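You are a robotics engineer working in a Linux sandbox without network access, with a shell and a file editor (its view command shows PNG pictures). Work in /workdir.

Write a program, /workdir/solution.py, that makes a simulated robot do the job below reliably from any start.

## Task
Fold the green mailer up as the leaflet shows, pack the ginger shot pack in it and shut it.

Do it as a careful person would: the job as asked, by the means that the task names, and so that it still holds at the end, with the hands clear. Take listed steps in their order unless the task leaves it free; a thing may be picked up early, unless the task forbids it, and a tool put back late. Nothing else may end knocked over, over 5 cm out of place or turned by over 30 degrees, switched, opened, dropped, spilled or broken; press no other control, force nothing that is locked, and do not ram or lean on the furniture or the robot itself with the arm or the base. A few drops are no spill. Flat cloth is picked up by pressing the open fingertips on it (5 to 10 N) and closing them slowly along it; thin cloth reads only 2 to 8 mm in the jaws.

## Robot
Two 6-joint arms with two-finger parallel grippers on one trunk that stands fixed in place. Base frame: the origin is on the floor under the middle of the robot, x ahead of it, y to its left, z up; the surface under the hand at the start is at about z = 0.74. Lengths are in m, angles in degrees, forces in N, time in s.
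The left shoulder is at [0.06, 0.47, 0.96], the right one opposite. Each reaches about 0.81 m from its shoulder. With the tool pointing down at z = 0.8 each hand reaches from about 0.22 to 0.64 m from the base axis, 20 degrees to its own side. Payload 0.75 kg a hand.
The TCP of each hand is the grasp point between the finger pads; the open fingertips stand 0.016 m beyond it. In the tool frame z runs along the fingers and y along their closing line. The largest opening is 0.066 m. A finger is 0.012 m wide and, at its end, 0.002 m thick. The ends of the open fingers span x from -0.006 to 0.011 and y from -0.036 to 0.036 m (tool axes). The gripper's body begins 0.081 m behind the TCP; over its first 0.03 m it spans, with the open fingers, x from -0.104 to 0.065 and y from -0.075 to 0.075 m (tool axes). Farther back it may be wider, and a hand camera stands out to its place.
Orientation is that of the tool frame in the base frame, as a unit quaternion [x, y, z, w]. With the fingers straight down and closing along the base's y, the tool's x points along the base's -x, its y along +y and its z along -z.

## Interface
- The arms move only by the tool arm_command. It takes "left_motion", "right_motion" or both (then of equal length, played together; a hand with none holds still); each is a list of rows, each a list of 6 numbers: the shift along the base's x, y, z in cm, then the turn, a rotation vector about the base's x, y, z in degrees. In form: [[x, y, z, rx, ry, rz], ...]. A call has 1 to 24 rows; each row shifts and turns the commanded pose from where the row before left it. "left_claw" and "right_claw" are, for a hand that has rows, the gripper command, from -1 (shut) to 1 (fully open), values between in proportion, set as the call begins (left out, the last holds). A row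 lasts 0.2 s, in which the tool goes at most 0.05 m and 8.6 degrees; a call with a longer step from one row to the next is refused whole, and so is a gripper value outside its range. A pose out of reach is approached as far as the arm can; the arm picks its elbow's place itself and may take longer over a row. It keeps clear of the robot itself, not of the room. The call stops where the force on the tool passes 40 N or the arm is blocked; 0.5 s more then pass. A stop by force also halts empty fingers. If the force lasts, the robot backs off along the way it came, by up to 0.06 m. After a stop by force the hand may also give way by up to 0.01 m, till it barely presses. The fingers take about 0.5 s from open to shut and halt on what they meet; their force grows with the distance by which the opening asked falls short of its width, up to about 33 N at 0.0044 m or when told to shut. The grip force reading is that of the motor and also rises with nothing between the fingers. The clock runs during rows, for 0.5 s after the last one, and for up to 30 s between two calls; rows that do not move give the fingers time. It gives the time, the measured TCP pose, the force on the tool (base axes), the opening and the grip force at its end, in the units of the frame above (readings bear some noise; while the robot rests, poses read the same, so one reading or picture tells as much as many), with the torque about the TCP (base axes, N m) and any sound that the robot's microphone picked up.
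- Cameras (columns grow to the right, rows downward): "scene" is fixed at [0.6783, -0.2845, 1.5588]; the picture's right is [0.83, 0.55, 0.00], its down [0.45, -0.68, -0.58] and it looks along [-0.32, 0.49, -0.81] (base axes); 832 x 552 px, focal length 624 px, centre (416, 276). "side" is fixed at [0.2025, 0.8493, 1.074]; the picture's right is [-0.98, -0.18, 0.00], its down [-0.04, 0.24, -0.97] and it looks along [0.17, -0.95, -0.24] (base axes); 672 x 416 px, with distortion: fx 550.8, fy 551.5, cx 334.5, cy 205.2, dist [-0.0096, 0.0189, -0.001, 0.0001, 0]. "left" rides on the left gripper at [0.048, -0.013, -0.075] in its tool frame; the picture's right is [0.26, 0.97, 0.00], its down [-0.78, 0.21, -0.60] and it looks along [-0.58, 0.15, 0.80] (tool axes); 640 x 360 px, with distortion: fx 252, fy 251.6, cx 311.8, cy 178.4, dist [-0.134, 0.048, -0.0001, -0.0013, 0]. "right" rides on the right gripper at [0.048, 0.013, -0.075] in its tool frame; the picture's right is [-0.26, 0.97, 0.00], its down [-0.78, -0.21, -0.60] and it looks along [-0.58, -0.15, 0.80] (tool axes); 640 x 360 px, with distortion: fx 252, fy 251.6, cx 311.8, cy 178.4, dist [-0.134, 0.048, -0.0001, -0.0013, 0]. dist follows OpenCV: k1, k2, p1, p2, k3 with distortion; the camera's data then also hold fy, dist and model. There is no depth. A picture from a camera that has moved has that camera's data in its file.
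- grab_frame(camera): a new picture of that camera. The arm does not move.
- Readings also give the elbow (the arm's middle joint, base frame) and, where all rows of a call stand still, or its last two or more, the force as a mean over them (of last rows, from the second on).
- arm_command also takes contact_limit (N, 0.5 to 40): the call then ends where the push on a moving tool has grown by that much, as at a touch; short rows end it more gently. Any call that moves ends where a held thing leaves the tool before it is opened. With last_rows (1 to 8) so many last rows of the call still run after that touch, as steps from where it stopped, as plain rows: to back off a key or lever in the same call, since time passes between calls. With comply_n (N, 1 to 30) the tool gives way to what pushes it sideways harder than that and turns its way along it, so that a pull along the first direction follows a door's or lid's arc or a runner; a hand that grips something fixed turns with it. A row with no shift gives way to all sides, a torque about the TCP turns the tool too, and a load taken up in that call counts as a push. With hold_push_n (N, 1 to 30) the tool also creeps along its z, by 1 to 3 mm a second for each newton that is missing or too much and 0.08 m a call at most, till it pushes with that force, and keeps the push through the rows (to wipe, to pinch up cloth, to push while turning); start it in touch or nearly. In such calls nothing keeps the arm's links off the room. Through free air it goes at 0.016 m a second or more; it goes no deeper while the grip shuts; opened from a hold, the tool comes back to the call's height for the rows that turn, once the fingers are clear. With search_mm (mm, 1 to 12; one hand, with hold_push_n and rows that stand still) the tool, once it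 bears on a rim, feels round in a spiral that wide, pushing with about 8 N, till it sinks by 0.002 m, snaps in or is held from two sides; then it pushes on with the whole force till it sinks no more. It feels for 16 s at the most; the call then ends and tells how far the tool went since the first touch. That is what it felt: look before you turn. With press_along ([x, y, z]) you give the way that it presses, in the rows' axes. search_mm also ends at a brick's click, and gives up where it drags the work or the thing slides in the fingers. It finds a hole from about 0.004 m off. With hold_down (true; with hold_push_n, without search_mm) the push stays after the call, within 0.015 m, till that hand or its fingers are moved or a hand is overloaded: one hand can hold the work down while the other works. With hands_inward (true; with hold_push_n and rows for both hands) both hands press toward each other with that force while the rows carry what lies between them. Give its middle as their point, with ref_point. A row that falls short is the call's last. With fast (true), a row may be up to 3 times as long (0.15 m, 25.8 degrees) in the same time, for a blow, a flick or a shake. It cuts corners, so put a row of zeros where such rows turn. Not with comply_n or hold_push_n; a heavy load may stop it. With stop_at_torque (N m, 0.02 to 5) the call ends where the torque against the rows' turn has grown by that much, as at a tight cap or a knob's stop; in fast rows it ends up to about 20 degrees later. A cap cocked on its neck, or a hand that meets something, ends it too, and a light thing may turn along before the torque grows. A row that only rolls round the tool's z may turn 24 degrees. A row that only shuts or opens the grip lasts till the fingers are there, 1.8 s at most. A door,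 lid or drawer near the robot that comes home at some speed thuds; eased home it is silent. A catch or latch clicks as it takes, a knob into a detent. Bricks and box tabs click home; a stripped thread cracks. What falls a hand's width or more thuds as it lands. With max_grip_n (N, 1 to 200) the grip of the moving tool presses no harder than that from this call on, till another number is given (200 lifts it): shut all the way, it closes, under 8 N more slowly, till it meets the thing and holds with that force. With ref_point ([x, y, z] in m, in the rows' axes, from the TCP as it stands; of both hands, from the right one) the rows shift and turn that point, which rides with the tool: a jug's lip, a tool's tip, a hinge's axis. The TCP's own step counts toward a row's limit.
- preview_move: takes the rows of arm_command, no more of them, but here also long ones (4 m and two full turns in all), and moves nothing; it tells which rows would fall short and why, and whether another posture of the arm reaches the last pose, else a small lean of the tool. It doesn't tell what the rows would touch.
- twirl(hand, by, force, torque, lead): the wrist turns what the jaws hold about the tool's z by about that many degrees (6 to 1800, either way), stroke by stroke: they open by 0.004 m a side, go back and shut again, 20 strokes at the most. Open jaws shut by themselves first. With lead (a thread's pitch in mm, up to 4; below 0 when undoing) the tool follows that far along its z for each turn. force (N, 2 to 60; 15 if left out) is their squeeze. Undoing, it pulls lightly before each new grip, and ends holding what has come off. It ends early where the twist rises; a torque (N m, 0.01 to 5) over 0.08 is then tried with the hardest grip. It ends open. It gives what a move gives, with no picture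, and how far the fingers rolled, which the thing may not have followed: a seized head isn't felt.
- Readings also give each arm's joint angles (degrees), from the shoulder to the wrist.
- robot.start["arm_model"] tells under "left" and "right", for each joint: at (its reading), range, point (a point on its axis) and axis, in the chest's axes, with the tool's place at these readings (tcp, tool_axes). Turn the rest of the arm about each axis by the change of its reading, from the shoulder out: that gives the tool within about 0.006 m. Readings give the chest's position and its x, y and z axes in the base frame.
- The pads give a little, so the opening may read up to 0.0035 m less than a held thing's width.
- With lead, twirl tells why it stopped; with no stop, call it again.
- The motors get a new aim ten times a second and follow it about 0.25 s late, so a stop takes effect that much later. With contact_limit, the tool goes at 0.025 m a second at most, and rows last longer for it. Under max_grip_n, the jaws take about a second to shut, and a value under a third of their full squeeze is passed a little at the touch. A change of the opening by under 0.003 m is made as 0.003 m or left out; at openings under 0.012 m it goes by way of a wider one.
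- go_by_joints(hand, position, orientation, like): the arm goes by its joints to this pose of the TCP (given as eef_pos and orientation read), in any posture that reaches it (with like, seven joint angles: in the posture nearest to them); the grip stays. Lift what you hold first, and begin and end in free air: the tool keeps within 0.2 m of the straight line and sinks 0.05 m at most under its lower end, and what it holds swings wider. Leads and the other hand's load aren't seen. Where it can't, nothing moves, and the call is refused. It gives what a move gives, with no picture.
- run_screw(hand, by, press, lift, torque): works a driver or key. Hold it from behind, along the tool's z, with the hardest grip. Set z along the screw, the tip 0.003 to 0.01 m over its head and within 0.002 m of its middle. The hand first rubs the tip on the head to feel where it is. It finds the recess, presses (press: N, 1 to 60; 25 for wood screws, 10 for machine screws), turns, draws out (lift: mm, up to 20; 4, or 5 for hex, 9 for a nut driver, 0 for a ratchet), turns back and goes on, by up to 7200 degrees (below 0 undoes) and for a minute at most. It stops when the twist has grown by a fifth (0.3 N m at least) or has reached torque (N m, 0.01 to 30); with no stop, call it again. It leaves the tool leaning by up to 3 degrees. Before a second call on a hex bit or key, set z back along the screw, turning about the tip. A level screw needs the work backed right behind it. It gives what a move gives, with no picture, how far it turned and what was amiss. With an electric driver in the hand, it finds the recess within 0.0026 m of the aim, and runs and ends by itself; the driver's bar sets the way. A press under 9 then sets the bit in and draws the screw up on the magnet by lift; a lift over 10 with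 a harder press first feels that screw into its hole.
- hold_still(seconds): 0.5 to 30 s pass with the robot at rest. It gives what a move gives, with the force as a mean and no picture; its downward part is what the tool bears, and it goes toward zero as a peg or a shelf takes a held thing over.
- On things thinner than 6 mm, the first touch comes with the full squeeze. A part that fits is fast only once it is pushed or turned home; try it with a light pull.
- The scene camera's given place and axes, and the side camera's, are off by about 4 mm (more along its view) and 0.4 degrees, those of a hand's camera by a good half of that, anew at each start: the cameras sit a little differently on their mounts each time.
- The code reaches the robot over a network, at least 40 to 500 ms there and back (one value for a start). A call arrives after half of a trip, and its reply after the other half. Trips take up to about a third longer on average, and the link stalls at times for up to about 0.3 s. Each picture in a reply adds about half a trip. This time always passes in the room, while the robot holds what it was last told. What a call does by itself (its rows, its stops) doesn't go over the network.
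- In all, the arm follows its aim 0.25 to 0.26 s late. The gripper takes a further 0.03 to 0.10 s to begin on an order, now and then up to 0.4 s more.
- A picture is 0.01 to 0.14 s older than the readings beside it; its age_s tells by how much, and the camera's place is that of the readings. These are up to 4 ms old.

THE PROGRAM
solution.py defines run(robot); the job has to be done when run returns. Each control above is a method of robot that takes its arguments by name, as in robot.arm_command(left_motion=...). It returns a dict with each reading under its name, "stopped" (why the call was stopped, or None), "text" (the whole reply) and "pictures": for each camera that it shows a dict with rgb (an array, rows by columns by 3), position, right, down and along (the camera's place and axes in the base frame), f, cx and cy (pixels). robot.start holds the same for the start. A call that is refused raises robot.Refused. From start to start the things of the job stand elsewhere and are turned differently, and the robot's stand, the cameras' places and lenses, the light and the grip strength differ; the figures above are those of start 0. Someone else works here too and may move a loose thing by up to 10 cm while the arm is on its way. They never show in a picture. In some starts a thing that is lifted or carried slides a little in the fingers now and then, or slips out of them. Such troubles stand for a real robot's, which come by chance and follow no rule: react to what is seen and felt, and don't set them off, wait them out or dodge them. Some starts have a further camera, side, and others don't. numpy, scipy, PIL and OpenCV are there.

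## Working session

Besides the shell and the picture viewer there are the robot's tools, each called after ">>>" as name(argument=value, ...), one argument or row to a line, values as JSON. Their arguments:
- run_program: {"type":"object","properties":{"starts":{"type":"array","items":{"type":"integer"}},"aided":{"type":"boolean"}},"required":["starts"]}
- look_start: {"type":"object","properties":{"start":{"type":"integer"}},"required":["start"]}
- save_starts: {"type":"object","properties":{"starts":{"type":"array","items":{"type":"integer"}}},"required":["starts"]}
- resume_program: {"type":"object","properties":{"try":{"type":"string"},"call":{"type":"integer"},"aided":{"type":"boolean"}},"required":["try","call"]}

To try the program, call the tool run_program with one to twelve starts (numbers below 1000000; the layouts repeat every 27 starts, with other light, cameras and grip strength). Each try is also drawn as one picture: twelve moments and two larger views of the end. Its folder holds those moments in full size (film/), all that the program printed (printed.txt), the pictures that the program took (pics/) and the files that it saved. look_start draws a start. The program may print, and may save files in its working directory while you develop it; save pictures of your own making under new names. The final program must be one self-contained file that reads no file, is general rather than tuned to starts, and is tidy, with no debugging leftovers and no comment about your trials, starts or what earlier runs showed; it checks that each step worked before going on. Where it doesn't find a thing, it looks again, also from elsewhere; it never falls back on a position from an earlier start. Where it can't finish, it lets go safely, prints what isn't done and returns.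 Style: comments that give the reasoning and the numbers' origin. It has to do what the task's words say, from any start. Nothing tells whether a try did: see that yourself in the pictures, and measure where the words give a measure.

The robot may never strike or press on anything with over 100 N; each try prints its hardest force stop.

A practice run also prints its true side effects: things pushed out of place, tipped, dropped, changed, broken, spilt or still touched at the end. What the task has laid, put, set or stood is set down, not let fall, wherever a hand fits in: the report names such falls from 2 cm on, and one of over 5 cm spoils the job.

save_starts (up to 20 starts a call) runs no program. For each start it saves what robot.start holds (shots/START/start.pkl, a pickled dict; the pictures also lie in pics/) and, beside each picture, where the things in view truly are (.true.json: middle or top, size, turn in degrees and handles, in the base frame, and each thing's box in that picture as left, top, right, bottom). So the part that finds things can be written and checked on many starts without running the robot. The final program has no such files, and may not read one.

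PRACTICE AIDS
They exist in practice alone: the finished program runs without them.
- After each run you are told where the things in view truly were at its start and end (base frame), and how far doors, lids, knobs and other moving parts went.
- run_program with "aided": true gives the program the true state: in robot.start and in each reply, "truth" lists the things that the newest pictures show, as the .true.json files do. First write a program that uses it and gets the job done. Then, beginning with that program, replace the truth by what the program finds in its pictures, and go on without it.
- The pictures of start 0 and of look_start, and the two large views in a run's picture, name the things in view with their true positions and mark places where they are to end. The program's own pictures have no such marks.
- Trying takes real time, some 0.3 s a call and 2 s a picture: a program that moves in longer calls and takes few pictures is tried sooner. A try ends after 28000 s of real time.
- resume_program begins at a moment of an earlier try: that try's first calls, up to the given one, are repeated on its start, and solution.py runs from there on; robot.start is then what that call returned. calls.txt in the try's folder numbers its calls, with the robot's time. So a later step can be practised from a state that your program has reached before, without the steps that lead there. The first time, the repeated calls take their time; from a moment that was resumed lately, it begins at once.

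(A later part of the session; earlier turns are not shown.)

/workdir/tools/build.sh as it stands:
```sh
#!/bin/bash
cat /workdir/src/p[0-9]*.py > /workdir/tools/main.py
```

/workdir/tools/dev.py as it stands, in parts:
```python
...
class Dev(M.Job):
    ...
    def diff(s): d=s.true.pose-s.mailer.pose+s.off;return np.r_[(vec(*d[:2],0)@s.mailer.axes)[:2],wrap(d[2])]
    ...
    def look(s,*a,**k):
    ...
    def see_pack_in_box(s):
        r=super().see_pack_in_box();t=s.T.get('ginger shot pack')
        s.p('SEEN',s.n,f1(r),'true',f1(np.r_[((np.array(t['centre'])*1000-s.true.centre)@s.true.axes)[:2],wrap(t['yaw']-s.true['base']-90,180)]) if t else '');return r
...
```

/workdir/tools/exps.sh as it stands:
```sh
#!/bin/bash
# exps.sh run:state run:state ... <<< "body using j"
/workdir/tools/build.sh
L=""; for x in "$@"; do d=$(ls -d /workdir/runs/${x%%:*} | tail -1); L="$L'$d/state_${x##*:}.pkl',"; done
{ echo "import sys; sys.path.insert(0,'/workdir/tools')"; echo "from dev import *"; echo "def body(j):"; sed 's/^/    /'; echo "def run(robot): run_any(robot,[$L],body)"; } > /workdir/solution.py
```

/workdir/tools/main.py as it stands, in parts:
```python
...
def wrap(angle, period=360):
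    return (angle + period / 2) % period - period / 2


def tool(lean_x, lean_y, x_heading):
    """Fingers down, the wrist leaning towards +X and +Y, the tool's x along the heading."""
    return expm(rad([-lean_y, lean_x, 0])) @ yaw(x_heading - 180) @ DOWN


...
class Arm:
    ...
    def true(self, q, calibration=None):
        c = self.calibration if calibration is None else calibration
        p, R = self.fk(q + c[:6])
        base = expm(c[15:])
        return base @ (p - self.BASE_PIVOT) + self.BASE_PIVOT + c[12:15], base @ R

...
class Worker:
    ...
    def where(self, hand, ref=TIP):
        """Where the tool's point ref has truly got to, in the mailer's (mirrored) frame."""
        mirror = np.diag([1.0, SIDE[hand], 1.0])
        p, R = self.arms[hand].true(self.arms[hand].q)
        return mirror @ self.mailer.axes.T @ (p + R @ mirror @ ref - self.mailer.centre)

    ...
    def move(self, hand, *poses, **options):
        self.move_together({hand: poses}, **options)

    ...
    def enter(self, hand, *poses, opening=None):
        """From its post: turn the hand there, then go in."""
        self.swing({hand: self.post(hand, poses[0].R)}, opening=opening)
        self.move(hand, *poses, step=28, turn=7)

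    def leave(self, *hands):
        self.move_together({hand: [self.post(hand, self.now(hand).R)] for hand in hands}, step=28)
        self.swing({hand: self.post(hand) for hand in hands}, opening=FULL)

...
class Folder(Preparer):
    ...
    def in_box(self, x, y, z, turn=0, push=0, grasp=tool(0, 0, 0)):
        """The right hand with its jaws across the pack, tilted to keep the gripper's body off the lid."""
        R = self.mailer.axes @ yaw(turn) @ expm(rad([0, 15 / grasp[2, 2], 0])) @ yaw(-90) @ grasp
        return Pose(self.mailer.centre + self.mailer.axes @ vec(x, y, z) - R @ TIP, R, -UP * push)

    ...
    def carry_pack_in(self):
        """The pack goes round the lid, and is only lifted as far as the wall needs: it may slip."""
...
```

```bash
cd /workdir; sed -n 195,232p src/p6_folds.py; echo ......; sed -n 386,669p src/p6_folds.py
```

```text
        edge.sweep([151, 136], step=15)
        self.move(LEFT, *(self.at(LEFT, point, tool(*lean, 180)) for point, lean in (
            ((50, 15, 40), (28, 10)), ((75, 25, 50), (32, 10)), ((115, 60, 70), (28, 15)), ((90, 190, 110), (10, 15)))))
        self.lift_off(RIGHT)
        self.let_spring_back("back")

    def pinch_front(self, hand, y, R, z=16, opening=40):
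        """Take the front wall between the fingers, low down. Gives that pose for any place of the mailer."""
        def at(z, x=-WALL_X, frame=None):
            return self.at(hand, (x, y, z), R, frame=frame)

        self.hover(hand, lambda: at(85, -58), opening)
        self.move(hand, at(70, -58), at(z, -56))
        self.move(hand, at(z), opening=0, still=3, touching=True)
        if not 0.5 < self.arms[hand].opening < 8:
            raise Trouble("the front wall is not between the fingers")
        self.expect("front", 89, 3)
        return lambda pose: at(z, frame=self.mailer.at(pose))

    def release_front(self, hand, opening=40):
        self.lean(hand, NO_FORCE)
        self.grip(hand, opening)
        self.lift_off(hand, (-8, 20, 75))

    def carry(self, goal):
        """Slide the mailer along by its front wall."""
        # Once the sides are up, the fingers have to spare the pack and the gripper's body the wings.
        lean, z, opening = (-8, 30, 24) if len(self.locked) == 2 else (0, 16, 40)
        y, R = 44, tool(lean, 20, 270)
        ends = [self.at(RIGHT, (-WALL_X, y, z), R, frame=end) for end in (self.mailer, self.mailer.at(goal))]
        hand, front = RIGHT if self.reaches(RIGHT, ends, 10) else LEFT, self.mailer["front"]
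        pinched = self.pinch_front(hand, y, R, z, opening)
        way = between(self.mailer.pose, goal, (12, 12, 4))
        self.mailer = self.mailer.at(goal)
        self.move(hand, *map(pinched, way), touching=True)
        self.release_front(hand, opening)
        self.expect("front", front, 4)

......

    def press_side(self, hand, x):
        """Press on the double wall's inner edge: the tabs are home at about 22 N."""
        def at(z, push=0):
            return self.at(hand, (x, 83, z), tool(-9, 0, 0), force=vec(0, -0.1, -1) * push)

        self.move(hand, at(75), opening=0, still=2)
        self.move(hand, at(56), step=8)
        self.move(hand, at(52, 22), step=4, still=4)
        bore = abs(self.where(hand)[2] - 52) < 6
        self.move(hand, at(75))
        return bore

    def fold_side(self, hand):
        def bent(*names):
            return sum(self.mailer[f"{hand} {name}"] for name in names)

        def stays_up():
            return bent("outer") >= 80 and bent("top", "inner") > 110

        def again():
            self.leave(hand)
            self.look()

        holder = OTHER[hand]
        self.pinch_front(holder, 44, tool(0, 20, 270))
        self.lean(holder, (0, 0, -15))
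        self.look()
        if self.mailer["back"] < 83:
            self.square_back(hand)
        for _ in range(3):
            if bent("outer", "top", "inner") < 12:
                self.curl_side(hand)
                again()
        if bent("outer") < 35:
            self.raise_side(hand)
            again()
        # Each side has two tabs, each of which clicks once; nothing else here does.
        for _ in range(3):
            if bent("outer") < 35 or stays_up() and self.clicks >= 2:
                break
            if stays_up():
                self.enter(hand, self.straddle(hand, 30, 100, 90), opening=30)
                self.move(hand, self.straddle(hand, 30, 100, 12), step=8, touching=True)
            else:
                self.clicks = 0
                self.roll_side(hand)
            self.latch_side(hand)
            again()
        if not stays_up():
            raise Trouble(f"the {hand} side wall does not stay up")
        self.enter(hand, self.straddle(hand, 0, 100, 90), opening=0)
        # First in the middle, then over each tab if the two have not been heard.
        for x in (0, -25, 15):
            if self.press_side(hand, x) and self.clicks >= 2:
                self.locked.add(hand)
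                locked = ("outer", 89.5), ("top", 90), ("inner", 89), ("front ear", 89.5), ("back ear", 89.5)
                for name, angle in locked:
                    self.expect(f"{hand} {name}", angle, 1.5)
                self.expect("back", 88, 2)
                self.release_front(holder)
                return
        raise Trouble(f"the tabs of the {hand} side wall have not clicked home")

    def pack_in_box(self):
        return self.packed or len(self.locked) == 2 and norm(self.pack[:2] - self.mailer.pose[:2]) < 70

    def in_box(self, x, y, z, turn=0, push=0, grasp=tool(0, 0, 0)):
        """The right hand with its jaws across the pack, tilted to keep the gripper's body off the lid."""
        R = self.mailer.axes @ yaw(turn) @ expm(rad([0, 15 / grasp[2, 2], 0])) @ yaw(-90) @ grasp
        return Pose(self.mailer.centre + self.mailer.axes @ vec(x, y, z) - R @ TIP, R, -UP * push)

    def set_pack_down(self, y, grasp):
        at = partial(self.in_box, grasp=grasp)
        # The loaded arm comes to rest a few mm beside its aim, about half of which would last.
        y -= np.clip(-self.where(RIGHT)[1] - y, -5, 5) / 2
        self.move(RIGHT, at(-4, y, 40), at(-3, y, 31, push=3), step=4, touching=True)
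        self.release_pack(61)
        self.move(RIGHT, at(-8, y, 48), at(-16, y, 90))

    def carry_pack_in(self):
        """The pack goes round the lid, and is only lifted as far as the wall needs: it may slip."""
        grasp, beyond = self.take_pack()
        at, outwards = partial(self.in_box, grasp=grasp), max(215 - self.where(RIGHT)[1], 0)
        self.move(RIGHT, self.now(RIGHT, UP * 22), step=8, **HELD)
        self.move(RIGHT, self.now(RIGHT, UP * 25), self.now(RIGHT, (0, outwards, 25)), at(-10, -215, 75),
                  at(-10, -170, 92), at(-10, beyond, 92), step=20, **HELD)
        self.move(RIGHT, at(-9, beyond, 52), at(-5, beyond, 44), step=8, **HELD)
        self.set_pack_down(beyond, grasp)

    def see_pack_in_box(self):
        """Gives its x, y and turn from the middle of the box."""
        self.move(RIGHT, self.in_box(-20, -35, 100), opening=FULL)
        self.look()
        seen, shown = find_pack(self.views[1:2], self.mailer.pose[:2], (48, 64))
        if shown < 0.25:
            raise Trouble("the pack is not seen in the box")
        # It stands a card's thickness higher than on the table, and so seems 2.5 mm farther from the camera.
        x, y, _ = vec(*(seen - self.mailer.pose)[:2], 0) @ self.mailer.axes - (0, 2.5, 0)
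        return x, y, wrap(seen[2] - self.mailer["base"] - 90, 180)

    def straighten_pack(self, x, y, turn):
        """Take the pack again where it lies in the box, and set it down square."""
        at, x = self.in_box, min(x, 1)      # farther back the hand would push the lid
        self.move(RIGHT, at(x - 16, y, 90, turn), at(x - 6, y, 48, turn), at(x, y, 31, turn), step=8, touching=True)
        self.grip(RIGHT, 0, still=8, max_grip_n=10)
        if abs(self.arms[RIGHT].opening - PACK_SIZE[1]) > 6:
            raise Trouble("the pack is not between the fingers")
        middle = -self.where(RIGHT)[1] - y
        self.move(RIGHT, at(x, y, 42, turn), at(-4, middle, 42), step=4, touching=True)
        self.set_pack_down(middle, tool(0, 0, 0))

    def widen_gap(self, hand, x, gap):
        """Open the fingers between a side wall and the pack's end till those are so far apart.

        One finger bears on the wall and the other on the pack, so the light box need not be held.
        """
        def at(y, z):
            return self.at(hand, (x, y, z), tool(-12, 0, 0))

        self.enter(hand, at(100, 90), at(74, 70), opening=0)
        self.move(hand, at(74, 48), step=8)
        self.move(hand, at(73, 35), step=3, touching=True)
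        # The shut fingers are 5 mm thick at their ends, and thicker at the tops of wall (50) and pack (39).
        z = self.where(hand)[2]
        self.grip(hand, max(gap - 5 - TAPER * (50 - z) - TAPER * (39 - z), 3), still=4)
        self.move(hand, at(72, 50), step=5, touching=True)
        self.move(hand, at(74, 70), at(100, 90))
        self.leave(hand)

    def put_pack_in(self):
        """Set the pack down in the box, and see to it that it lies in the middle.

        The lid's wings will come down 4.5 mm from its ends, the tuck flap 20 mm before it.
        """
        beside = partial(self.in_box, -16, -150, 100)
        gaps = {hand: 17.3 for hand in SIDE}        # half of what the pack leaves free between the side walls
        widened = None
        if self.pack_in_box():
            self.enter(RIGHT, beside(), opening=FULL)
        else:
            self.carry_pack_in()
        for leeway in (2.5, 3, 3, 3.5):
            x, y, turn = self.see_pack_in_box()
            room_in_front = x - 1.1 * abs(turn) > -14
            self.packed = room_in_front and abs(y) + 0.25 * abs(turn) < leeway
            if self.packed:
                break
            # Beyond x = 3 the back finger would land on the pack, and tip it.
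            if x < 3 and (abs(turn) > 6 or not room_in_front):
                self.straighten_pack(x, y, turn)
                continue
            if widened:
                gaps[widened] += np.clip(y * SIDE[widened], -4, 4)
            widened = LEFT if y > 0 else RIGHT
            self.move(RIGHT, beside())
            self.leave(RIGHT)
            self.widen_gap(widened, min(x, 5), gaps[widened])
            self.enter(RIGHT, beside(), opening=FULL)
        self.move(RIGHT, beside())

    def hold_tuck(self, hand):
        """Hold the mailer by the upright tuck flap: that steadies the lid while a wing is folded."""
        R = tool(0, 22, 90)

        def at(y, z, push=0):
            return self.at(hand, (55, y, z), R, force=-UP * push)

        self.hover(hand, lambda: self.at(hand, (55, 170, 170), tool(0, 35, 90)), 33)
        self.move(hand, at(102, 175), step=25, turn=8)
        self.move(hand, at(32, 172), at(-8, 142))
        self.move(hand, at(-8, 142), opening=0, still=3, touching=True)
        if not 0.5 < self.arms[hand].opening < 8:
            raise Trouble("the tuck flap is not between the fingers")
        self.move(hand, at(-8, 142, 15))
        self.look()

    def release_tuck(self, hand):
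        R = tool(0, 22, 90)
        self.lean(hand, NO_FORCE)
        self.move(hand, self.at(hand, (55, 0, 150), R), opening=33, still=2)
        self.move(hand, self.at(hand, (55, 40, 172), R), self.at(hand, (55, 115, 180), R), step=25)

    def squeeze_wing(self, hand):
        """Push the wing round with the finger behind it, then squeeze it flat onto the lid."""
        R, crease = tool(0, 85, 90), vec(55.5, 77.2, 118)

        def at(opening, x, y, force=(0, 0)):
            return self.at(hand, crease + (x, y, 0), R, vec(3, np.sign(-R[0, 1]) * opening / 2, 16), vec(*force, 0))

        self.enter(hand, at(36, 18, 65), opening=36)
        self.move(hand, at(36, 18, 25))
        self.move(hand, at(36, -10, 27, (-2, 0)), at(36, -26, 24, (-2, -1)), at(36, -33, 12, (-1, -2)),
                  at(36, -30, 0, (0, -2)), at(36, -28, -6, (0, -2)), step=6)
        self.move(hand, at(27, -23, -10, (0, -2)), at(27, -22, -27, (0, -1)), opening=27, step=6)
        self.move(hand, at(0, -1.5, -27), opening=0, still=3, touching=True)
        if not 4 < self.arms[hand].opening < 10:
            raise Trouble(f"the {hand} wing is not flat on the lid between the fingers")

    def release_wing(self, hand, opening):
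        self.grip(hand, opening, still=2)
        self.move(hand, self.now(hand, (0, 75, 5)))
        self.expect(hand + " wing", 102, 3)

    def fold_left_wing(self):
        self.hold_tuck(RIGHT)
        self.squeeze_wing(LEFT)
        self.wait(5)
        self.release_wing(LEFT, 50)
        self.release_tuck(RIGHT)

    def on_lid(self, angle, lean, finger, opening, up, out, force=(0, 0), y=-30):
        """The left hand's front (1) or back (-1) finger at a point that turns with the lid round its crease."""
        turn, R = expm(rad([0, -angle, 0])), tool(0, 22, 90)
        return self.at(LEFT, vec(WALL_X, 0, 49.5) + turn @ vec(out, y, up), expm(rad([0, -lean, 0])) @ R,
                       vec(3, finger * np.sign(-R[0, 1]) * opening / 2, 16), -turn @ vec(force[0], 0, force[1]))

    def fold_right_wing(self):
        """While the right hand holds wing and lid, the left bends the tuck flap.

        The lid has no catch: the flap has to spring against the front wall to hold it. So the flap
        is bent no farther than it needs to get in.
        """
        def on_tuck(x, z, lean_x, force=(0, 0), y=-30):
            R = tool(lean_x, 22, 90)
            pad = vec(3, np.sign(-R[0, 1]) * 17, 16)
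            return self.at(LEFT, (55.5 + x, y, 151 + z), R, pad, vec(force[0], 0, force[1]))

        self.hold_tuck(LEFT)
        self.squeeze_wing(RIGHT)
        self.lean(RIGHT, (0, 0, -6))
        self.release_tuck(LEFT)
        self.move(LEFT, on_tuck(22, 32, -12, y=115), on_tuck(22, 27, -12), step=20, opening=34)
        self.move(LEFT, on_tuck(-10, 29, -12, (-3, 0)), on_tuck(-28, 26, -12, (-4, -2)), on_tuck(-35, 14, -8, (-2, -3)),
                  on_tuck(-31, 0, -3, (0, -5)), on_tuck(-27, -9, 0, (0, -5)), step=6)
        self.expect("tuck", 64, 10)
        self.wait(5)
        self.move(LEFT, on_tuck(-28, 10, 0), on_tuck(-28, 38, 0), on_tuck(-28, 38, 0, y=160), step=20)
        self.release_wing(RIGHT, 40)

    def shut_lid(self):
        """One finger keeps the tuck flap bent, the other lies behind the lid and takes it down."""
        def cage(angle, opening=28, up=92, force=(0.5, 5), y=-30):
            lean, = lookup(angle, [(0, 0), (40, 13), (55, 20), (74, 35)])
            return self.on_lid(angle, lean, 1, opening, up, -9 - opening / 2, force, y)

        def slope():
            return self.mailer["lid"] + self.mailer["back"] - 90

        # The right fingertips stand behind the back wall, in line with the push of closing. They come
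        # from aslant, so that the gripper's body stays beside the mailer.
        R = tool(24, 44, 45)
        self.enter(RIGHT, self.at(RIGHT, (80, 160, 90), R), opening=0)
        self.hover(LEFT, lambda: cage(slope(), 34, 140, (0, 0), 160), 34)
        self.move(RIGHT, self.at(RIGHT, (70, 75, 30), R))
        behind = self.at(RIGHT, (56, 55, 22), R, leading(R, heading(180), tip_corners()))
        self.move(RIGHT, behind, step=8, touching=True)
        self.move(LEFT, cage(slope(), 34, 140, (0, 0)), step=25)
        self.move(LEFT, *(cage(slope(), 34, up, (0, push)) for up, push in ((120, 0), (105, 4), (96, 4))), step=5)
        # The bent flap stands 37 mm out from the lid. Wider jaws would slip off its end and wedge it between them.
        self.move(LEFT, cage(slope()), opening=28, still=2)
        # In two goes, so that a wing which lands on a wall is noticed before the push has grown.
        for angles in (np.linspace(slope(), 54, 6)[1:], (64, 74)):
            self.move(LEFT, *map(cage, angles), step=6)
        self.move(LEFT, self.on_lid(76, 12, -1, 34, 76, 1.5, (2, 0)), opening=34)
        self.press_lid(5)
        self.move(RIGHT, self.at(RIGHT, (70, 75, 30), R), self.at(RIGHT, (80, 160, 90), R))

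    def press_lid(self, seconds):
        """One finger presses the lid home, the other stands clear before the front wall."""
        for angle, push in ((82, 3), (88, 5), (91, 12)):
            self.move(LEFT, self.on_lid(angle, 5, -1, 42, 77, 1.5, (push, 0)), step=4, still=3, opening=42)
        self.expect("lid", 88, 10)
        self.expect("tuck", 90, 7)
        self.wait(seconds)
        self.move(LEFT, self.on_lid(88, 5, -1, 42, 77, 11), self.on_lid(88, 5, -1, 42, 77, 70))

    def press_lid_again(self):
        angle = self.mailer["lid"]
        self.hover(LEFT, lambda: self.on_lid(angle, 5, -1, 42, 77, 70), 42)
        self.move(LEFT, self.on_lid(angle, 5, -1, 42, 77, 10))
        self.press_lid(12)
```

```bash
cd /workdir; cat src/p4_worker.py src/p7_job.py; cat tools/dev.py
```

```text
# ---------------------------------------------------------------- moving and looking

Pose = namedtuple("Pose", "p R force")      # of a TCP in the base frame, with the force it exerts
Fit = namedtuple("Fit", "doubt mailer spread")
NO_FORCE = np.zeros(3)


class Worker:
    """Moves the hands relative to the mailer and keeps track of it."""

    REACH = 590     # shoulder to wrist; the links add up to 606

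    def __init__(self, robot):
        self.robot = robot
        self.arms = {hand: Arm(robot.start, hand) for hand in SIDE}
        self.calibration = Calibration(self.arms)
        self.mailer = Mailer().at((340, 40, 0))
        self.last_seen = Mailer()                       # without what has been expected of it since
        self.spread = np.full(len(PANELS) - 1, 0.3)     # how well each crease's angle is known
        self.wood = {}      # its chroma in each camera
        self.views, self.clicks, self.last_moved = [], 0, RIGHT

    def call(self, name, **arguments):
        try:
            reply = getattr(self.robot, name)(**arguments)
        except self.robot.Refused as refusal:
            for arm in self.arms.values():
                arm.restart()
            raise Trouble(f"the robot has refused a call ({refusal})") from refusal
        self.clicks += str(reply.get("heard", "")).count("click")
        if name != "grab_frame":
            for arm in self.arms.values():
                arm.read(reply)
        return reply

    def wait(self, seconds):
        self.call("hold_still", seconds=seconds)

    def at(self, hand, point, R, ref=TIP, force=NO_FORCE, frame=None):
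        """The pose that puts the tool's point ref at a point of the mailer's (mirrored) frame."""
        frame = frame or self.mailer
        mirror = np.diag([1.0, SIDE[hand], 1.0])
        axes = frame.axes @ mirror
        return Pose(frame.centre + axes @ (np.asarray(point, float) - R @ ref), axes @ R @ mirror, axes @ force)

    def where(self, hand, ref=TIP):
        """Where the tool's point ref has truly got to, in the mailer's (mirrored) frame."""
        mirror = np.diag([1.0, SIDE[hand], 1.0])
        p, R = self.arms[hand].true(self.arms[hand].q)
        return mirror @ self.mailer.axes.T @ (p + R @ mirror @ ref - self.mailer.centre)

    def now(self, hand, shift=NO_FORCE, force=NO_FORCE):
        """The pose last aimed for, shifted and with another force."""
        p, R = self.arms[hand].true(self.arms[hand].goal)
        axes = self.mailer.axes @ np.diag([1.0, SIDE[hand], 1.0])
        return Pose(p + axes @ shift, R, axes @ force)

    def reaches(self, hand, poses, spare=22):
        """Whether the arm gets to these poses with neither its elbow nor its wrist straight."""
        arm = self.arms[hand]
        try:
            postures = [arm.posture(p, R) for p, R, _ in poses]
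        except OutOfReach:
            return False
        return all(arm.stretch(q) < self.REACH - spare and q[4] > rad(16) for q in postures)

    def clears(self, poses, mailer):
        """Whether the gripper's body stays off the card in these poses."""
        card = cKDTree(np.vstack([mailer.points(), *mailer.faces(mailer.centre + UP * 500)]))
        return all(card.query(BODY @ R.T + p)[0].min() > 25 for p, R, _ in poses)

    def move(self, hand, *poses, **options):
        self.move_together({hand: poses}, **options)

    def move_together(self, paths, step=15, turn=5, **options):
        """Straight lines through the poses, in rows of at most step mm, turn degrees and 4 N."""
        last = {hand: Pose(*self.arms[hand].true(self.arms[hand].goal), self.arms[hand].force) for hand in paths}
        joints = {hand: [(self.arms[hand].goal, None)] for hand in paths}
        for targets in zip(*paths.values()):
            changes = [(b.p - a.p, logm(b.R @ a.R.T), b.force - a.force) for a, b in zip(last.values(), targets)]
            count = max(int(np.ceil(max(norm(p) / step, deg(norm(r)) / turn, norm(f) / 4, 0.5))) for p, r, f in changes)
            for hand, (p, r, f) in zip(paths, changes):
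                arm, a = self.arms[hand], last[hand]
                for t in np.arange(1, count + 1) / count:
                    q = arm.check(arm.solve(a.p + p * t, expm(r * t) @ a.R, joints[hand][-1][0]))
                    joints[hand].append((q, a.force + f * t))
            last = dict(zip(paths, targets))
        self.play({hand: path[1:] for hand, path in joints.items()}, **options)

    def swing(self, poses, **options):
        """Go joint by joint through free air: the way to roll a wrist the long way round."""
        goals = {hand: self.arms[hand].posture(pose.p, pose.R) for hand, pose in poses.items()}
        count = 1 + int(max((deg(np.abs(q - self.arms[hand].goal)) / [3, 3, 4, 7, 7, 8]).max()
                            for hand, q in goals.items()))
        self.play({hand: [(q, NO_FORCE) for q in np.linspace(self.arms[hand].goal, goal, count + 1)[1:]]
                   for hand, goal in goals.items()}, **options)

    def play(self, paths, opening=None, still=1, touching=False, carrying=False, **options):
        """Send joint paths as rows. Only moves that end touching nothing teach the arms' filters."""
        begun = {hand: self.arms[hand].goal for hand in paths}
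        self.last_moved = next(iter(paths))
        steps = list(zip(*paths.values()))
        rows = []
        for step in steps + steps[-1:] * still:
            row = np.array([self.arms[hand].row(*target) for hand, target in zip(paths, step)])
            parts = 1 + int(max(norm(row[:, :3], axis=1).max() / 4.9, norm(row[:, 3:], axis=1).max() / 8.5))
            rows += [row / parts] * parts
        for hand, path in paths.items():
            arm = self.arms[hand]
            if opening is not None:
                arm.claw, options[hand + "_claw"] = opening, opening / FULL * 2 - 1
            arm.trail.append(([begun[hand]] + [q for q, _ in path], arm.claw))
        for chunk in np.array_split(np.round(rows, 5), -(-len(rows) // 24)):
            motions = {hand + "_motion": chunk[:, i].tolist() for i, hand in enumerate(paths)}
            stopped = self.call("arm_command", **motions, **options)["stopped"]
            if stopped:
                # A stop takes the push out of both arms, also of the one that holds the work.
                holding = {hand: (arm.goal, arm.force) for hand, arm in self.arms.items() if hand not in paths}
                for arm in self.arms.values():
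                    arm.restart()
                if "left the tool" not in stopped:
                    raise Trouble(stopped)
                if carrying:
                    self.arms[RIGHT].trail = []
                    raise Trouble("the pack has slipped out of the fingers")
                # Card that was only leaning on both fingers has come free: go on from here.
                for hand, (q, force) in holding.items():
                    self.play({hand: [(q, force * share) for share in (0.3, 0.65, 1)]}, touching=True)
                nearest = np.argmin([sum(norm(q - self.arms[hand].q) for hand, (q, _) in zip(paths, step))
                                     for step in steps])
                return self.play({hand: path[nearest:] for hand, path in paths.items()}, None, still, True)
        for hand in paths:
            arm = self.arms[hand]
            # The arm gives about 1.5 mm for each newton, so this is noticed well before a force stop.
            if arm.astray() > 15:
                raise Trouble(f"the {hand} hand has not got to where it was sent")
            if not touching and not arm.force.any():
                arm.learn(np.abs(arm.goal - begun[hand]).max())
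                _, y, z = self.where(hand)
                if z > 170 or y > 150 and z > 55:
                    arm.trail = []

    def grip(self, hand, opening, still=3, **options):
        """Set the fingers and give them time, letting go of any push."""
        self.move(hand, self.now(hand), opening=opening, still=still, touching=True, **options)

    def lean(self, hand, force):
        self.move(hand, self.now(hand, force=vec(*force)), touching=True)

    def post(self, hand, R=None):
        """Where a hand waits beside the mailer: clear of every fold, its camera on the work."""
        unturned = self.mailer.at((*self.mailer.pose[:2], 0))
        p, watching, _ = self.at(hand, (-10, 205, 135), tool(0, 18, 90), frame=unturned)
        R = watching if R is None else R
        return Pose(p + (watching - R) @ TIP, R, NO_FORCE)

    def enter(self, hand, *poses, opening=None):
        """From its post: turn the hand there, then go in."""
        self.swing({hand: self.post(hand, poses[0].R)}, opening=opening)
        self.move(hand, *poses, step=28, turn=7)

    def leave(self, *hands):
        self.move_together({hand: [self.post(hand, self.now(hand).R)] for hand in hands}, step=28)
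        self.swing({hand: self.post(hand) for hand in hands}, opening=FULL)

    def picture(self, name):
        picture = self.call("grab_frame", camera=name)["pictures"][name]
        arm = self.arms.get(name)
        if name not in self.wood:
            self.wood[name] = wood_chroma(picture["rgb"])
        view = View(name, picture, self.wood[name], arm.q if arm else None, arm.fingers() if arm else ())
        view.position, view.axes = self.calibration.camera(view)
        view.slack = Calibration.SLOP * (2 if name in SIDE and self.arms[name].force.any() else 0.7)
        return view

    def expect(self, name, angle, spread):
        self.mailer[name], self.spread[INDEX[name] - 1] = angle, spread

    def look(self, shift=4):
        """Fit the mailer to new pictures; it is expected within about shift mm of where it was.

        If that fits badly, it may have been moved; if that is not it either, any fold may have changed.
        """
        self.views = views = [self.picture(name) for name in (LEFT, RIGHT, "scene")]
        placed = [(view.position, view.axes) for view in views]
        best = Fit(1, self.mailer, self.spread)
        searches = ((2 * shift, 2 * shift, 0), 0, 0.025), ((130, 130, 45), 0, 0.05), ((30, 30, 10), 15, 0)
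        for extent, loose, enough in searches:
            for view, place in zip(views, placed):
                view.position, view.axes = place
            spread = np.maximum(self.spread, loose)
            guess = find_mailer(views, self.mailer.at(best.mailer.pose), extent) if extent[0] > 8 else self.mailer
            swept = sweep_creases(views, guess, spread, self.last_seen)
            mailer, covariance = fit(views, guess, np.r_[shift, shift, shift / 2, spread], swept)
            left = np.maximum(2 * np.sqrt(np.diag(covariance))[3:len(mailer.state)], 1.5)
            found = Fit(doubt(views, mailer), mailer, np.minimum(spread, left))
            if found.doubt < best.doubt * 0.6:
                best = found
            if best.doubt < enough:
                break
        if best.doubt > 0.12:
            raise Trouble("the mailer is not seen as it should be")
        self.mailer, self.spread, self.last_seen = best.mailer, best.spread, Mailer(best.mailer.state)


# ---------------------------------------------------------------- the job

# A stage: what it is called, the mailer's place for it, the step, whether it is done, and the folds it changes.
Stage = namedtuple("Stage", "what place step done folds")


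class Job(Folder):
    """Runs the folds in the leaflet's order, each until it is seen to be done."""

    def back_off(self):
        """Take both hands out the way they went in, the last to move first; a carried pack goes back to its place."""
        for hand in sorted(SIDE, key=lambda hand: hand != self.last_moved):
            arm = self.arms[hand]
            trail, arm.trail = arm.trail, []
            if trail:
                # The last move may have been stopped or blocked on its way.
                postures, opening = trail[-1]
                trail[-1] = postures[:1 + np.argmin(norm(np.array(postures) - arm.q, axis=1))], opening
            for postures, opening in trail[::-1]:
                with suppress(Trouble):
                    if opening > arm.claw:
                        self.grip(hand, opening)
                    self.play({hand: [(q, NO_FORCE) for q in postures[::-1]]}, still=0, touching=True)
            with suppress(Trouble):
                self.grip(hand, max(arm.claw, min(arm.opening + 10, FULL)), max_grip_n=200)
                # From above the lid, the way out stays above it.
                _, y, z = self.where(hand)
                up = max((205 if z > 160 else 90) - z, 0)
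                self.move(hand, self.now(hand, UP * up), self.now(hand, (0, max(190 - y, 0), up)))

    def stand_by(self):
        """Both hands go to their posts and look; if the mailer is not seen, they look again from higher up."""
        self.leave(LEFT, RIGHT)
        try:
            self.look(shift=8)
        except Trouble:
            self.move_together({hand: [self.now(hand, (-30, 20, 70))] for hand in SIDE})
            self.look(shift=12)
            self.leave(LEFT, RIGHT)

    def bring(self, place, leeway):
        """Put the pack out of the way, and the mailer at a working place unless it is near enough."""
        for _ in range(7):
            if not self.packed:
                self.find_pack()
            aside = None if self.pack_in_box() else self.parking_place()
            off = self.mailer.pose - place
            if aside is not None:
                self.park_pack(aside)
            elif norm(off[:2]) < leeway and abs(off[2]) < 0.45 * leeway:
                return
            elif self.mailer["lid"] > 20:       # it hides the front wall, by which the mailer is carried
                return
            elif self.mailer["front"] < 60:
                self.drag_blank(place)
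            else:
                self.carry(place)
                self.stand_by()
        raise Trouble("the mailer could not be slid to its place")

    def attempt(self, stage, tries=4):
        leeway = 14
        for _ in range(tries):
            if stage.done():
                return
            try:
                if stage.place is not None:
                    self.bring(stage.place, leeway)
                stage.step()
            except Trouble as trouble:
                print(f"While {stage.what}: {trouble}.")
                self.back_off()
                leeway = 8 if isinstance(trouble, OutOfReach) else 14
                for name in stage.folds:
                    self.expect(name, self.mailer[name], 20)
            self.stand_by()
        if not stage.done():
            raise Trouble(f"{stage.what} did not succeed")

    def stages(self):
        def fold(what, place, step, least, *folds):
            return Stage(what, place, step, lambda: min(self.mailer[name] for name in folds) >= least, folds)

        def ears(hand):
            return fold(f"folding the {hand} ears", FOR_SIDES, lambda: self.fold_ears(hand), 60,
                        hand + " front ear", hand + " back ear")

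        def side(hand, place):
            return Stage(f"locking the {hand} side wall", place, lambda: self.fold_side(hand),
                         lambda: hand in self.locked, (hand + " outer", hand + " top"))

        return [
            Stage("laying the blank out", self.for_walls, lambda: self.calibrate(SECOND_SURVEY),
                  lambda: len(self.calibration.blanks) > 1, ()),
            fold("folding the front wall", self.for_walls, self.fold_front, 72, "front"),
            fold("raising the back wall", self.for_walls, self.start_back, 25, "back"),
            fold("folding the back wall", self.for_walls, self.fold_back, 74, "back"),
            ears(LEFT),
            ears(RIGHT),
            side(RIGHT, FOR_SIDES),
            side(LEFT, FOR_LID),
            Stage("putting the pack in", FOR_LID, self.put_pack_in, lambda: self.packed, ()),
            fold("folding the left wing", FOR_LID, self.fold_left_wing, 85, "left wing"),
            fold("folding the right wing and the tuck flap", FOR_LID, self.fold_right_wing, 45, "tuck", "right wing"),
            fold("shutting the lid", FOR_LID, self.shut_lid, 70, "lid"),
            fold("pressing the lid home", None, self.press_lid_again, 86, "lid"),
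        ]


def run(robot):
    job = Job(robot)
    try:
        job.get_ready()
        for stage in job.stages():
            job.attempt(stage)
        print("The mailer is folded, packed and shut.")
    except Trouble as trouble:
        job.back_off()
        left = [stage.what for stage in job.stages() if not stage.done()]
        print(f"Stopped: {trouble}. Not done: {', '.join(left)}.")
"""development harness round main.py: logs, truth, dry runs, saved states"""
import sys,pickle,time,inspect,copy,traceback,os
sys.path.insert(0,'/workdir/tools')
import main as M
from main import *
np.set_printoptions(precision=1,suppress=True,linewidth=200)
TN={'front':'front wall','back':'back wall','lid':'lid','tuck':'tuck flap'}
for w in SIDE: TN.update({w+' back ear':w+' back ear',w+' front ear':w+' front ear',w+' outer':w+' outer wall',w+' top':w+' wall top',w+' inner':w+' inner wall',w+' wing':w+' lid wing'})
SH=lambda k:k.replace('left ','L').replace('right ','R').replace('back ear','be').replace('front ear','fe')
g=lambda v:','.join(f'{x:.0f}' for x in v);f1=lambda v:','.join(f'{x:.1f}' for x in v)
def true_state(things,old):
    """best fit of the model to the truth's pivots and centres"""
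    T={t['name']:t for t in things or []};m=Mailer(old.state)
    for k,v in TN.items():
        if 'green mailer '+v in T: m[k]=T['green mailer '+v]['now']
    t=T.get('green mailer')
    if t is None: return m,T
    m.state[:3]=t['centre'][0]*1000,t['centre'][1]*1000,wrap(t['yaw']+90)
    a=[(0,0)];b=[m.state[:2].copy()];R,tt=m.at((0,0,0)).frames()
    for k,v in TN.items():
        x=T.get('green mailer '+v)
        if x and 'pivot' in x:
            P=PANELS[k];pv=vec(*P.pivot,1.45)
            if 'ear' in k or 'wing' in k: continue
            i=INDEX[k];a.append((R[i]@pv+tt[i])[:2]);b.append(np.array(x['pivot'][:2])*1000)
    a=np.array(a,float);b=np.array(b)
    if len(a)>3 and t.get('tilt',0)<2:
        a0=a-a.mean(0);b0=b-b.mean(0);th=deg(np.arctan2((a0[:,0]*b0[:,1]-a0[:,1]*b0[:,0]).sum(),(a0*b0).sum()));m.state[:3]=*(b.mean(0)-yaw(th)[:2,:2]@a.mean(0)),th
    return m,T
_fp=M.find_pack;SHOWN=[]
def _logged(*a): r=_fp(*a);SHOWN.append(f'{r[1]:.2f} {g(r[0])}');return r
M.find_pack=_logged
class Dev(M.Job):
    truth=None;snap=();n=0;verbose=1;stage='';off=np.zeros(3)
    def __init__(s,robot):
        super().__init__(robot);s.open(robot);s.true=Mailer()
    def open(s,robot):
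        s.__dict__.setdefault('locked',set());s.__dict__.setdefault('wood',{c:WOOD for c in(LEFT,RIGHT,'scene')});s.__dict__.setdefault('packed',False);s.__dict__.setdefault('last_seen',Mailer(s.mailer.state));s.__dict__.setdefault('last_moved',RIGHT)
        for a in s.arms.values(): a.__dict__.setdefault('trail',[]);a.__dict__.setdefault('claw',FULL if a.opening>60 else a.opening if a.opening>8 else 0)
        s.robot=robot;s.log=open('log.txt','w');s.rec=[];s.seen={};s.t0=time.time();s.T={};s.clock=0
    def __getstate__(s): return {k:v for k,v in s.__dict__.items() if k not in('robot','log','rec','views')}
    def p(s,*a):
        if SHOWN: print('  SHOWN',s.n,s.tag(),*SHOWN,file=s.log);SHOWN.clear()
        print(*a,file=s.log,flush=True)
    def tag(s):
        st=[(x.function,x.lineno) for x in inspect.stack(0) if x.filename.endswith('main.py') and x.function not in('move','move_together','play','swing','grip','lean','<lambda>','to','look','call','sweep','hover')]
        return f'{st[0][0]}:{st[0][1]}' if st else ''
    def call(s,name,**k):
        r=super().call(name,**k);s.n+=1;s.clock=r.get('clock',s.clock)
        if name!='grab_frame': s.last=r
        if r.get('truth'):
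            s.true,T=true_state(r['truth'],s.true);s.T.update(T)
        if name=='grab_frame': s.pic=r['pictures'][k['camera']]
        if r.get('heard'): s.p('  HEARD',s.n,r['heard'])
        if r.get('stopped'): s.p('  STOP',s.n,s.tag(),r['stopped'])
        for key,v in r.items():
            if any(w in key for w in('reach','clear','short')): s.p('  NOTE',s.n,key,v)
        return r
    def play(s,paths,*a,**k):
        try: super().play(paths,*a,**k)
        finally: s.report(paths)
    def report(s,paths):
        for c in s.snap: cv2.imwrite(f'snap_{s.n:03d}_{c}.png',s.robot.grab_frame(camera=c)['pictures'][c]['rgb'][...,::-1])
        if s.verbose<1: return
        an={k:s.true[k] for k in TN};ch={k:v for k,v in an.items() if abs(v-s.seen.get(k,0))>2};s.seen.update(ch);out=[];big=False
        for h in paths:
            a=s.arms[h];e=(a.true(a.q)[0]-a.true(a.goal)[0])@s.mailer.axes*[1,SIDE[h],1];big|=norm(e)>5
            out.append(f'{h[0]}({g(s.where(h))}) e({g(e)}) w{a.opening:.0f}/{s.last[h+"_grasp_force"]:.0f}')
        d=s.diff();big|=norm(d-s.seen.get('d',0))>2;s.seen['d']=d
        t=s.T.get('ginger shot pack');pk=[]
        if t:
            c=np.array(t['centre'])*1000;now=np.r_[c,t['yaw'],t['tilt']]
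            if np.abs(now-s.seen.get('pack',now)).max()>1.5:
                big=True;p,R=s.arms[RIGHT].true(s.arms[RIGHT].q);c=c+vec(*s.off[:2],0);hand=(c-p-R@TIP)@R
                pk=[f"pack({g((c-s.true.centre-vec(*s.off[:2],0))@s.true.axes)},{wrap(t['yaw']-s.true['base']-90,180):.0f},t{t['tilt']:.0f})"+(f' inhand({g(hand)})' if norm(hand)<60 else '')]
            if pk or 'pack' not in s.seen: s.seen['pack']=now
        s.p(' ' if ch or big else '.',s.n,s.tag(),*out,'|',g(d),*[f'{SH(k)}={v:.0f}' for k,v in ch.items()],*pk)
    def diff(s): d=s.true.pose-s.mailer.pose+s.off;return np.r_[(vec(*d[:2],0)@s.mailer.axes)[:2],wrap(d[2])]
    def picture(s,name):
        v=super().picture(name);v.pic=s.pic;v.placed=(v.position,v.axes);v.fingers=s.arms[name].fingers() if name in SIDE else ();return v
    def look(s,*a,**k):
        before=(Mailer(s.mailer.state),s.spread.copy());t0=time.time()
        try: super().look(*a,**k)
        finally:
            s.rec.append(dict(n=s.n,tag=s.tag(),stage=s.stage,before=before[0].state,spread=before[1],k=k,after=s.mailer.state.copy(),true=s.true.state.copy(),off=s.off,pack=s.T.get('ginger shot pack'),
                views=[dict(name=v.name,pic=v.pic,q=v.q,placed=v.placed,slack=v.slack,fingers=v.fingers,wood=s.wood[v.name]) for v in s.views]))
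            for v in s.views: del v.pic
            bad=[f'{SH(k)}={s.mailer[k]:.0f}/{s.true[k]:.0f}' for k in TN if (abs(s.mailer[k]-s.true[k])>2.5 and s.T) or before[1][INDEX[k]-1]>5]
            s.p('L',s.n,s.tag(),g(s.mailer.pose),'err',f1(s.diff()) if s.T else '',f'doubt {doubt(s.views,s.mailer):.3f}',*bad)
            pickle.dump(s,open(f'state_c{s.n}.pkl','wb'))
    def calibrate(s,leans):
        super().calibrate(leans);c=s.calibration
        s.off=c.blanks[-1]-s.true.pose if s.T else s.off
        s.p('CAL',len(c.samples),f'misfit {np.sqrt((c.misfits(c.values())**2).mean()):.2f} off',f1(s.off),*[f'\n   {h} {f1(deg(a.calibration[:6]))} m {f1(a.calibration[6:9])} b {f1(a.calibration[12:15])}' for h,a in s.arms.items()])
        for x in c.samples:
            for k in('card','wood','yellow','pack','edges','normals','pic'): x.view.__dict__.pop(k,None) if x.view not in s.views else 0
    def packerr(s):
        t=s.T.get('ginger shot pack');return f1(np.r_[s.pack[:2]-np.array(t['centre'][:2])*1000-s.off[:2],wrap(s.pack[2]-t['yaw'],180)]) if t else ''
    def find_pack(s): super().find_pack();s.p('PACK',g(s.pack),'err',s.packerr())
    def take_pack(s): R,b=super().take_pack();s.p('TOOK',g(s.pack),'err',s.packerr(),f'w {s.arms[RIGHT].opening:.1f} lean {deg(np.arccos(-R[2,2])):.0f} beyond {b:.1f}');return R,b
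    def see_pack_in_box(s):
        r=super().see_pack_in_box();t=s.T.get('ginger shot pack')
        s.p('SEEN',s.n,f1(r),'true',f1(np.r_[((np.array(t['centre'])*1000-s.true.centre)@s.true.axes)[:2],wrap(t['yaw']-s.true['base']-90,180)]) if t else '');return r
    def parking_place(s,*a):
        r=super().parking_place(*a)
        if r is not None: s.p('PARK',r)
        return r
    def back_off(s): s.p('TROUBLE',s.n,repr(sys.exc_info()[1]));super().back_off()
    def mark(s,name):
        s.p(f'== {name} call {s.n} clock {s.clock:.0f} real {time.time()-s.t0:.0f}');pickle.dump(s,open(f'state_{name}.pkl','wb'))
    def finish(s): pickle.dump(s.rec,open('rec.pkl','wb'));s.p(f'== end call {s.n} clock {s.clock:.0f} real {time.time()-s.t0:.0f}')
def run_dev(robot,first=-1,last=99,state=None,extra=None):
    if state:
        j=pickle.load(open(state,'rb'));j.open(robot);j.views=[]
    else: j=Dev(robot)
    try:
        if state: j.look(shift=8)
        if first<0: j.get_ready()
        for i,st in enumerate(j.stages()):
            if first<=i<=last: j.stage=st[0];j.mark(i);j.attempt(st)
        j.mark('end')
        if extra: extra(j)
    except Exception: j.p(traceback.format_exc()[-700:])
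    finally: j.finish()

def run_exp(robot,state,fn,fix=None):
    """resume from a pickled state, then run fn(job)"""
    j=pickle.load(open(state,'rb'));j.open(robot);j.views=[]
    for k,v in vars(Dev).items(): pass
    if fix:
        r=[r for r in pickle.load(open(os.path.dirname(state)+'/rec.pkl','rb')) if r['n']==fix][0];j.mailer=Mailer(r['after']);j.n=fix
        for a in j.arms.values(): a.read(robot.start);a.restart()
    try: fn(j)
    except Exception: j.p(traceback.format_exc()[-700:])
    finally: j.finish()

def run_any(robot,states,fn):
    """pick the state that matches this resumed moment"""
    def dist(p):
        j=pickle.load(open(p,'rb'));d=0
        for a in j.arms.values(): q=a.q.copy();a.read(robot.start);d+=norm(q-a.q)
        return d
    run_exp(robot,min(states,key=dist),fn)
```

```bash
cd /workdir; cat solution.py; grep -n "TAPER" src/*; sed -n 1,25p src/p2_arm.py; sed -n 150,203p src/p2_arm.py; sed -n 136,174p src/p5_setup.py; sed -n 248,254p src/p5_setup.py
```

```text
import sys; sys.path.insert(0,'/workdir/tools')
from dev import *
def body(j):
    off={507:7,532:-10}[j.n]
    j.look(shift=8)
    tp=Dev.take_pack
    def take(s):
        R,b=tp(s);return R,b+off
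    Dev.take_pack=take
    j.carry_pack_in();j.verbose=0
    def rel():
        t=j.T['ginger shot pack'];return f1(np.r_[((np.array(t['centre'])*1000-j.true.centre)@j.true.axes)[:2],wrap(t['yaw']-j.true['base']-90,180)])
    for mode in('wedge','push','push'):
        x,y,turn=j.see_pack_in_box();hand=LEFT if y>0 else RIGHT
        j.move(RIGHT,j.in_box(-16,-150,100));j.leave(RIGHT)
        at=lambda y,z:j.at(hand,(min(x,5),y,z),tool(-12,0,0))
        j.enter(hand,at(100,90),at(74,70),opening=0);j.move(hand,at(74,48),step=8)
        way=[(73,z) for z in range(36,11,-3)] if mode=='wedge' else [(73,30)]+[(y,30) for y in range(70,54,-3)]
        for y,z in way:
            j.move(hand,at(y,z),step=3,touching=True);j.p('X',mode,hand,y,z,'at',f1(j.where(hand)),'box',f1(j.diff()),'pack',rel())
        j.move(hand,at(72,50),step=5,touching=True);j.move(hand,at(74,70),at(100,90));j.leave(hand)
        j.enter(RIGHT,j.in_box(-16,-150,100),opening=FULL)
    j.see_pack_in_box()
def run(robot): run_any(robot,['/workdir/runs/084_start297/state_8.pkl','/workdir/runs/084_start322/state_8.pkl',],body)
src/p2_arm.py:6:TAPER = 0.44
src/p6_folds.py:236:        flanks = np.array([[x, y, -d] for d in range(0, 44, 2) for x in (-4.5 - TAPER * d, 4.5 + 0.34 * d)
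src/p6_folds.py:237:                           for y in (-2.5 - TAPER * d, 2.5 + TAPER * d)])
src/p6_folds.py:511:        self.grip(hand, max(gap - 5 - TAPER * (50 - z) - TAPER * (39 - z), 3), still=4)
# ---------------------------------------------------------------- the arms

# The gripper in tool axes: the middle of the shut fingertips' end, and how fast a finger
# thickens behind it (24 degrees).
TIP = vec(3, 0, 16)
TAPER = 0.44
FULL = 66
# The corners of its body's underside: the rail of the jaws, the camera before it, the motor behind it.
BODY = np.array([(x, y, z) for xs, half, z in (((-40, -5, 30), 77, -68), ((63,), 25, -72), ((-115, -80), 25, -95))
                 for x in xs for y in np.linspace(-half, half, 5)])


def tip_corners(opening=0, finger=0):
    """The corners of the fingertips' ends: of both fingers, or of the one on the +y or -y side."""
    half = opening / 2
    ys = (finger * half, finger * (half + 2.5)) if finger else (-half - 2.5, half + 2.5)
    return np.array([[x, y, 16] for x in (-1.5, 7.5) for y in ys])


def leading(R, direction, corners):
    """The corner, or the middle of the corners, that leads in a direction."""
    ahead = corners @ R.T @ direction
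    return corners[ahead > ahead.max() - 0.3].mean(0)


        self.opening = reply[self.hand + "_width"] * 1000

    def gravity(self, q):
        """The weight's torque on each joint in N m, from rough masses."""
        p, R, points, axes = self.chain(q)
        centres = np.array([points[0], *(points[1:5] + points[2:]) / 2, p + R @ vec(-10, 0, -110)])
        moment = (np.cumsum((self.MASSES[:, None] * centres)[::-1], 0)[::-1]
                  - np.cumsum(self.MASSES[::-1])[::-1, None] * points)
        return -0.0098 * (moment[:, 1] * axes[:, 0] - moment[:, 0] * axes[:, 1])

    def band(self, q, push=0):
        """How far each joint stays behind its command by friction."""
        return self.x[12:18] + self.GEAR_LOSS * np.abs(self.gravity(q) * 1000 / self.STIFFNESS - push)

    def restart(self):
        """Take the readings as the goal: at the start, and after the robot has stopped a call."""
        self.goal, self.force, self.command = self.q.copy(), np.zeros(3), self.fk(self.q)
        self.sense = np.zeros(6)
        _, R, J = self.jacobian(self.q)
        J[3:] = R.T @ J[3:]
        self.x[:6] = -J @ (self.x[6:12] * self.gravity(self.q) + self.x[18:])
        self.P[:6] = self.P[:, :6] = 0
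        self.P[:6, :6] = J @ np.diag(self.band(self.q) ** 2) @ J.T + np.diag(np.repeat([3, 0.01], 3) ** 2)

    def give(self, q, force):
        """The joints are springs, so a force is asked for by aiming this far beyond a posture."""
        return self.jacobian(q)[2][:3].T @ force / self.STIFFNESS

    def astray(self):
        """How far the hand is from its goal, or from where its push has taken it if that met nothing."""
        give = self.give(self.goal, self.force)
        return min(norm(self.true(self.q)[0] - self.true(self.goal + give * share)[0]) for share in (0, 0.5, 1, 1.5))

    def row(self, q, force):
        """The row that takes the arm on to q, where it is to push with this force."""
        self.sense = np.clip(self.sense + (q - self.goal) / rad(0.12), -1, 1)
        self.goal, self.force = q, force
        push = self.give(q, force)
        p, R = self.fk(q - self.x[6:12] * self.gravity(q) - self.x[18:] + self.sense * self.band(q, push) + push)
        (p0, R0), self.command = self.command, (p - self.x[:3], R @ expm(-self.x[3:6]))
        return np.r_[(self.command[0] - p0) / 10, deg(logm(self.command[1] @ R0.T))]

    def learn(self, travel):
        """Update the filter with where a move through free air has ended."""
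        _, R, J = self.jacobian(self.goal)
        J[3:] = R.T @ J[3:]
        H = np.hstack([np.linalg.inv(J), np.diag(self.gravity(self.goal)), -np.diag(self.sense), np.eye(6)])
        self.P[18:, 18:] += np.eye(6) * (rad(0.03) ** 2 + min(travel, 0.6) * rad(0.25) ** 2)
        noise = np.diag((rad(0.05) + self.band(self.goal) * (2.06 - 2 * np.abs(self.sense))) ** 2)
        gain = self.P @ H.T @ np.linalg.inv(H @ self.P @ H.T + noise)
        self.x = self.x + gain @ (self.q - self.goal)
        self.P = self.P - gain @ H @ self.P


        self.move(RIGHT, at(R, 55, 20), at(R, 65, 90))

    def grip_pack(self, pack, R):
        """Look from above and grip. If the pack lies otherwise, the hand comes up again and that is noted."""
        nearer = pack + heading(pack[2]) * 35
        self.enter(RIGHT, self.pack_pose(nearer, R, 130), self.pack_pose(nearer, R, 90), opening=FULL)
        seen, shown = find_pack([self.picture(RIGHT)], pack[:2], (80, 80))
        self.pack = seen if shown > 0.4 else None
        if shown > 0.25 and same_place(seen, pack):
            self.pack = pack = vec(*seen[:2], pack[2] + wrap(seen[2] - pack[2], 180))
            self.move(RIGHT, self.pack_pose(pack, R, 50))
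            # Someone may have moved it even now, and then a finger would land on it.
            if same_place(find_pack([self.picture(RIGHT)], pack[:2], (50, 50))[0], pack):
                self.move(RIGHT, self.pack_pose(pack, R, 23), step=8)
                # 10 N holds the pack without denting the carton.
                self.grip(RIGHT, 0, still=8, max_grip_n=10)
                if abs(self.arms[RIGHT].opening - PACK_SIZE[1]) < 6:
                    return True
                self.grip(RIGHT, FULL, max_grip_n=200)
            self.pack = None
        self.move(RIGHT, self.pack_pose(pack, R, 60), self.pack_pose(nearer, R, 130), step=25)
        return False

    def take_pack(self):
        """Gives the hand's axes in the gripped pack's, and how far beyond the fingertips its middle lies along it."""
        for _ in range(5):
            pack, R = self.pack_grasp(self.pack, self.mailer)
            if pack is None:
                self.pull_pack()
                self.pack = None
            elif self.grip_pack(pack, R):
                p, axes = self.arms[RIGHT].true(self.arms[RIGHT].q)
                return R, (vec(*self.pack[:2], 0) - p - axes @ TIP) @ heading(self.pack[2])
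            self.leave(RIGHT)
            self.look()
            if self.pack is None:
                self.find_pack()
        raise Trouble("the pack could not be gripped")

        self.look()

    def release_pack(self, opening):
        self.arms[RIGHT].trail = []
        self.grip(RIGHT, opening, max_grip_n=200)

    def drag_blank(self, goal, push=18):
```

```bash
cd /workdir; tools/exps.sh 084_start297:8 084_start322:8 <<'E'
off={507:7,532:-10}[j.n]
j.look(shift=8)
tp=Dev.take_pack
def take(s):
    R,b=tp(s);return R,b+off
Dev.take_pack=take
j.carry_pack_in();j.verbose=0
def rel():
    t=j.T['ginger shot pack'];return f1(np.r_[((np.array(t['centre'])*1000-j.true.centre)@j.true.axes)[:2],wrap(t['yaw']-j.true['base']-90,180),t['tilt']])
for rep in range(3):
    x,y,turn=j.see_pack_in_box();hand=LEFT if y>0 else RIGHT
    j.move(RIGHT,j.in_box(-16,-150,100));j.leave(RIGHT)
    at=lambda y,z:j.at(hand,(min(x,5),y,z),tool(-12,0,0))
    j.enter(hand,at(100,90),at(74,70),opening=0);j.move(hand,at(74,48),step=8)
    way=[(74,35)]+[(y,35) for y in range(72,57,-2)]
    try:
        for y,z in way:
            j.move(hand,at(y,z),step=3,touching=True);j.p('X',hand,y,z,'at',f1(j.where(hand)),'box',f1(j.diff()),'pack',rel())
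    except Trouble as e: j.p('TR',e)
    j.move(hand,at(72,50),step=5,touching=True);j.move(hand,at(74,70),at(100,90));j.leave(hand)
    j.enter(RIGHT,j.in_box(-16,-150,100),opening=FULL)
j.see_pack_in_box()
E
```

```text
(no output)
```

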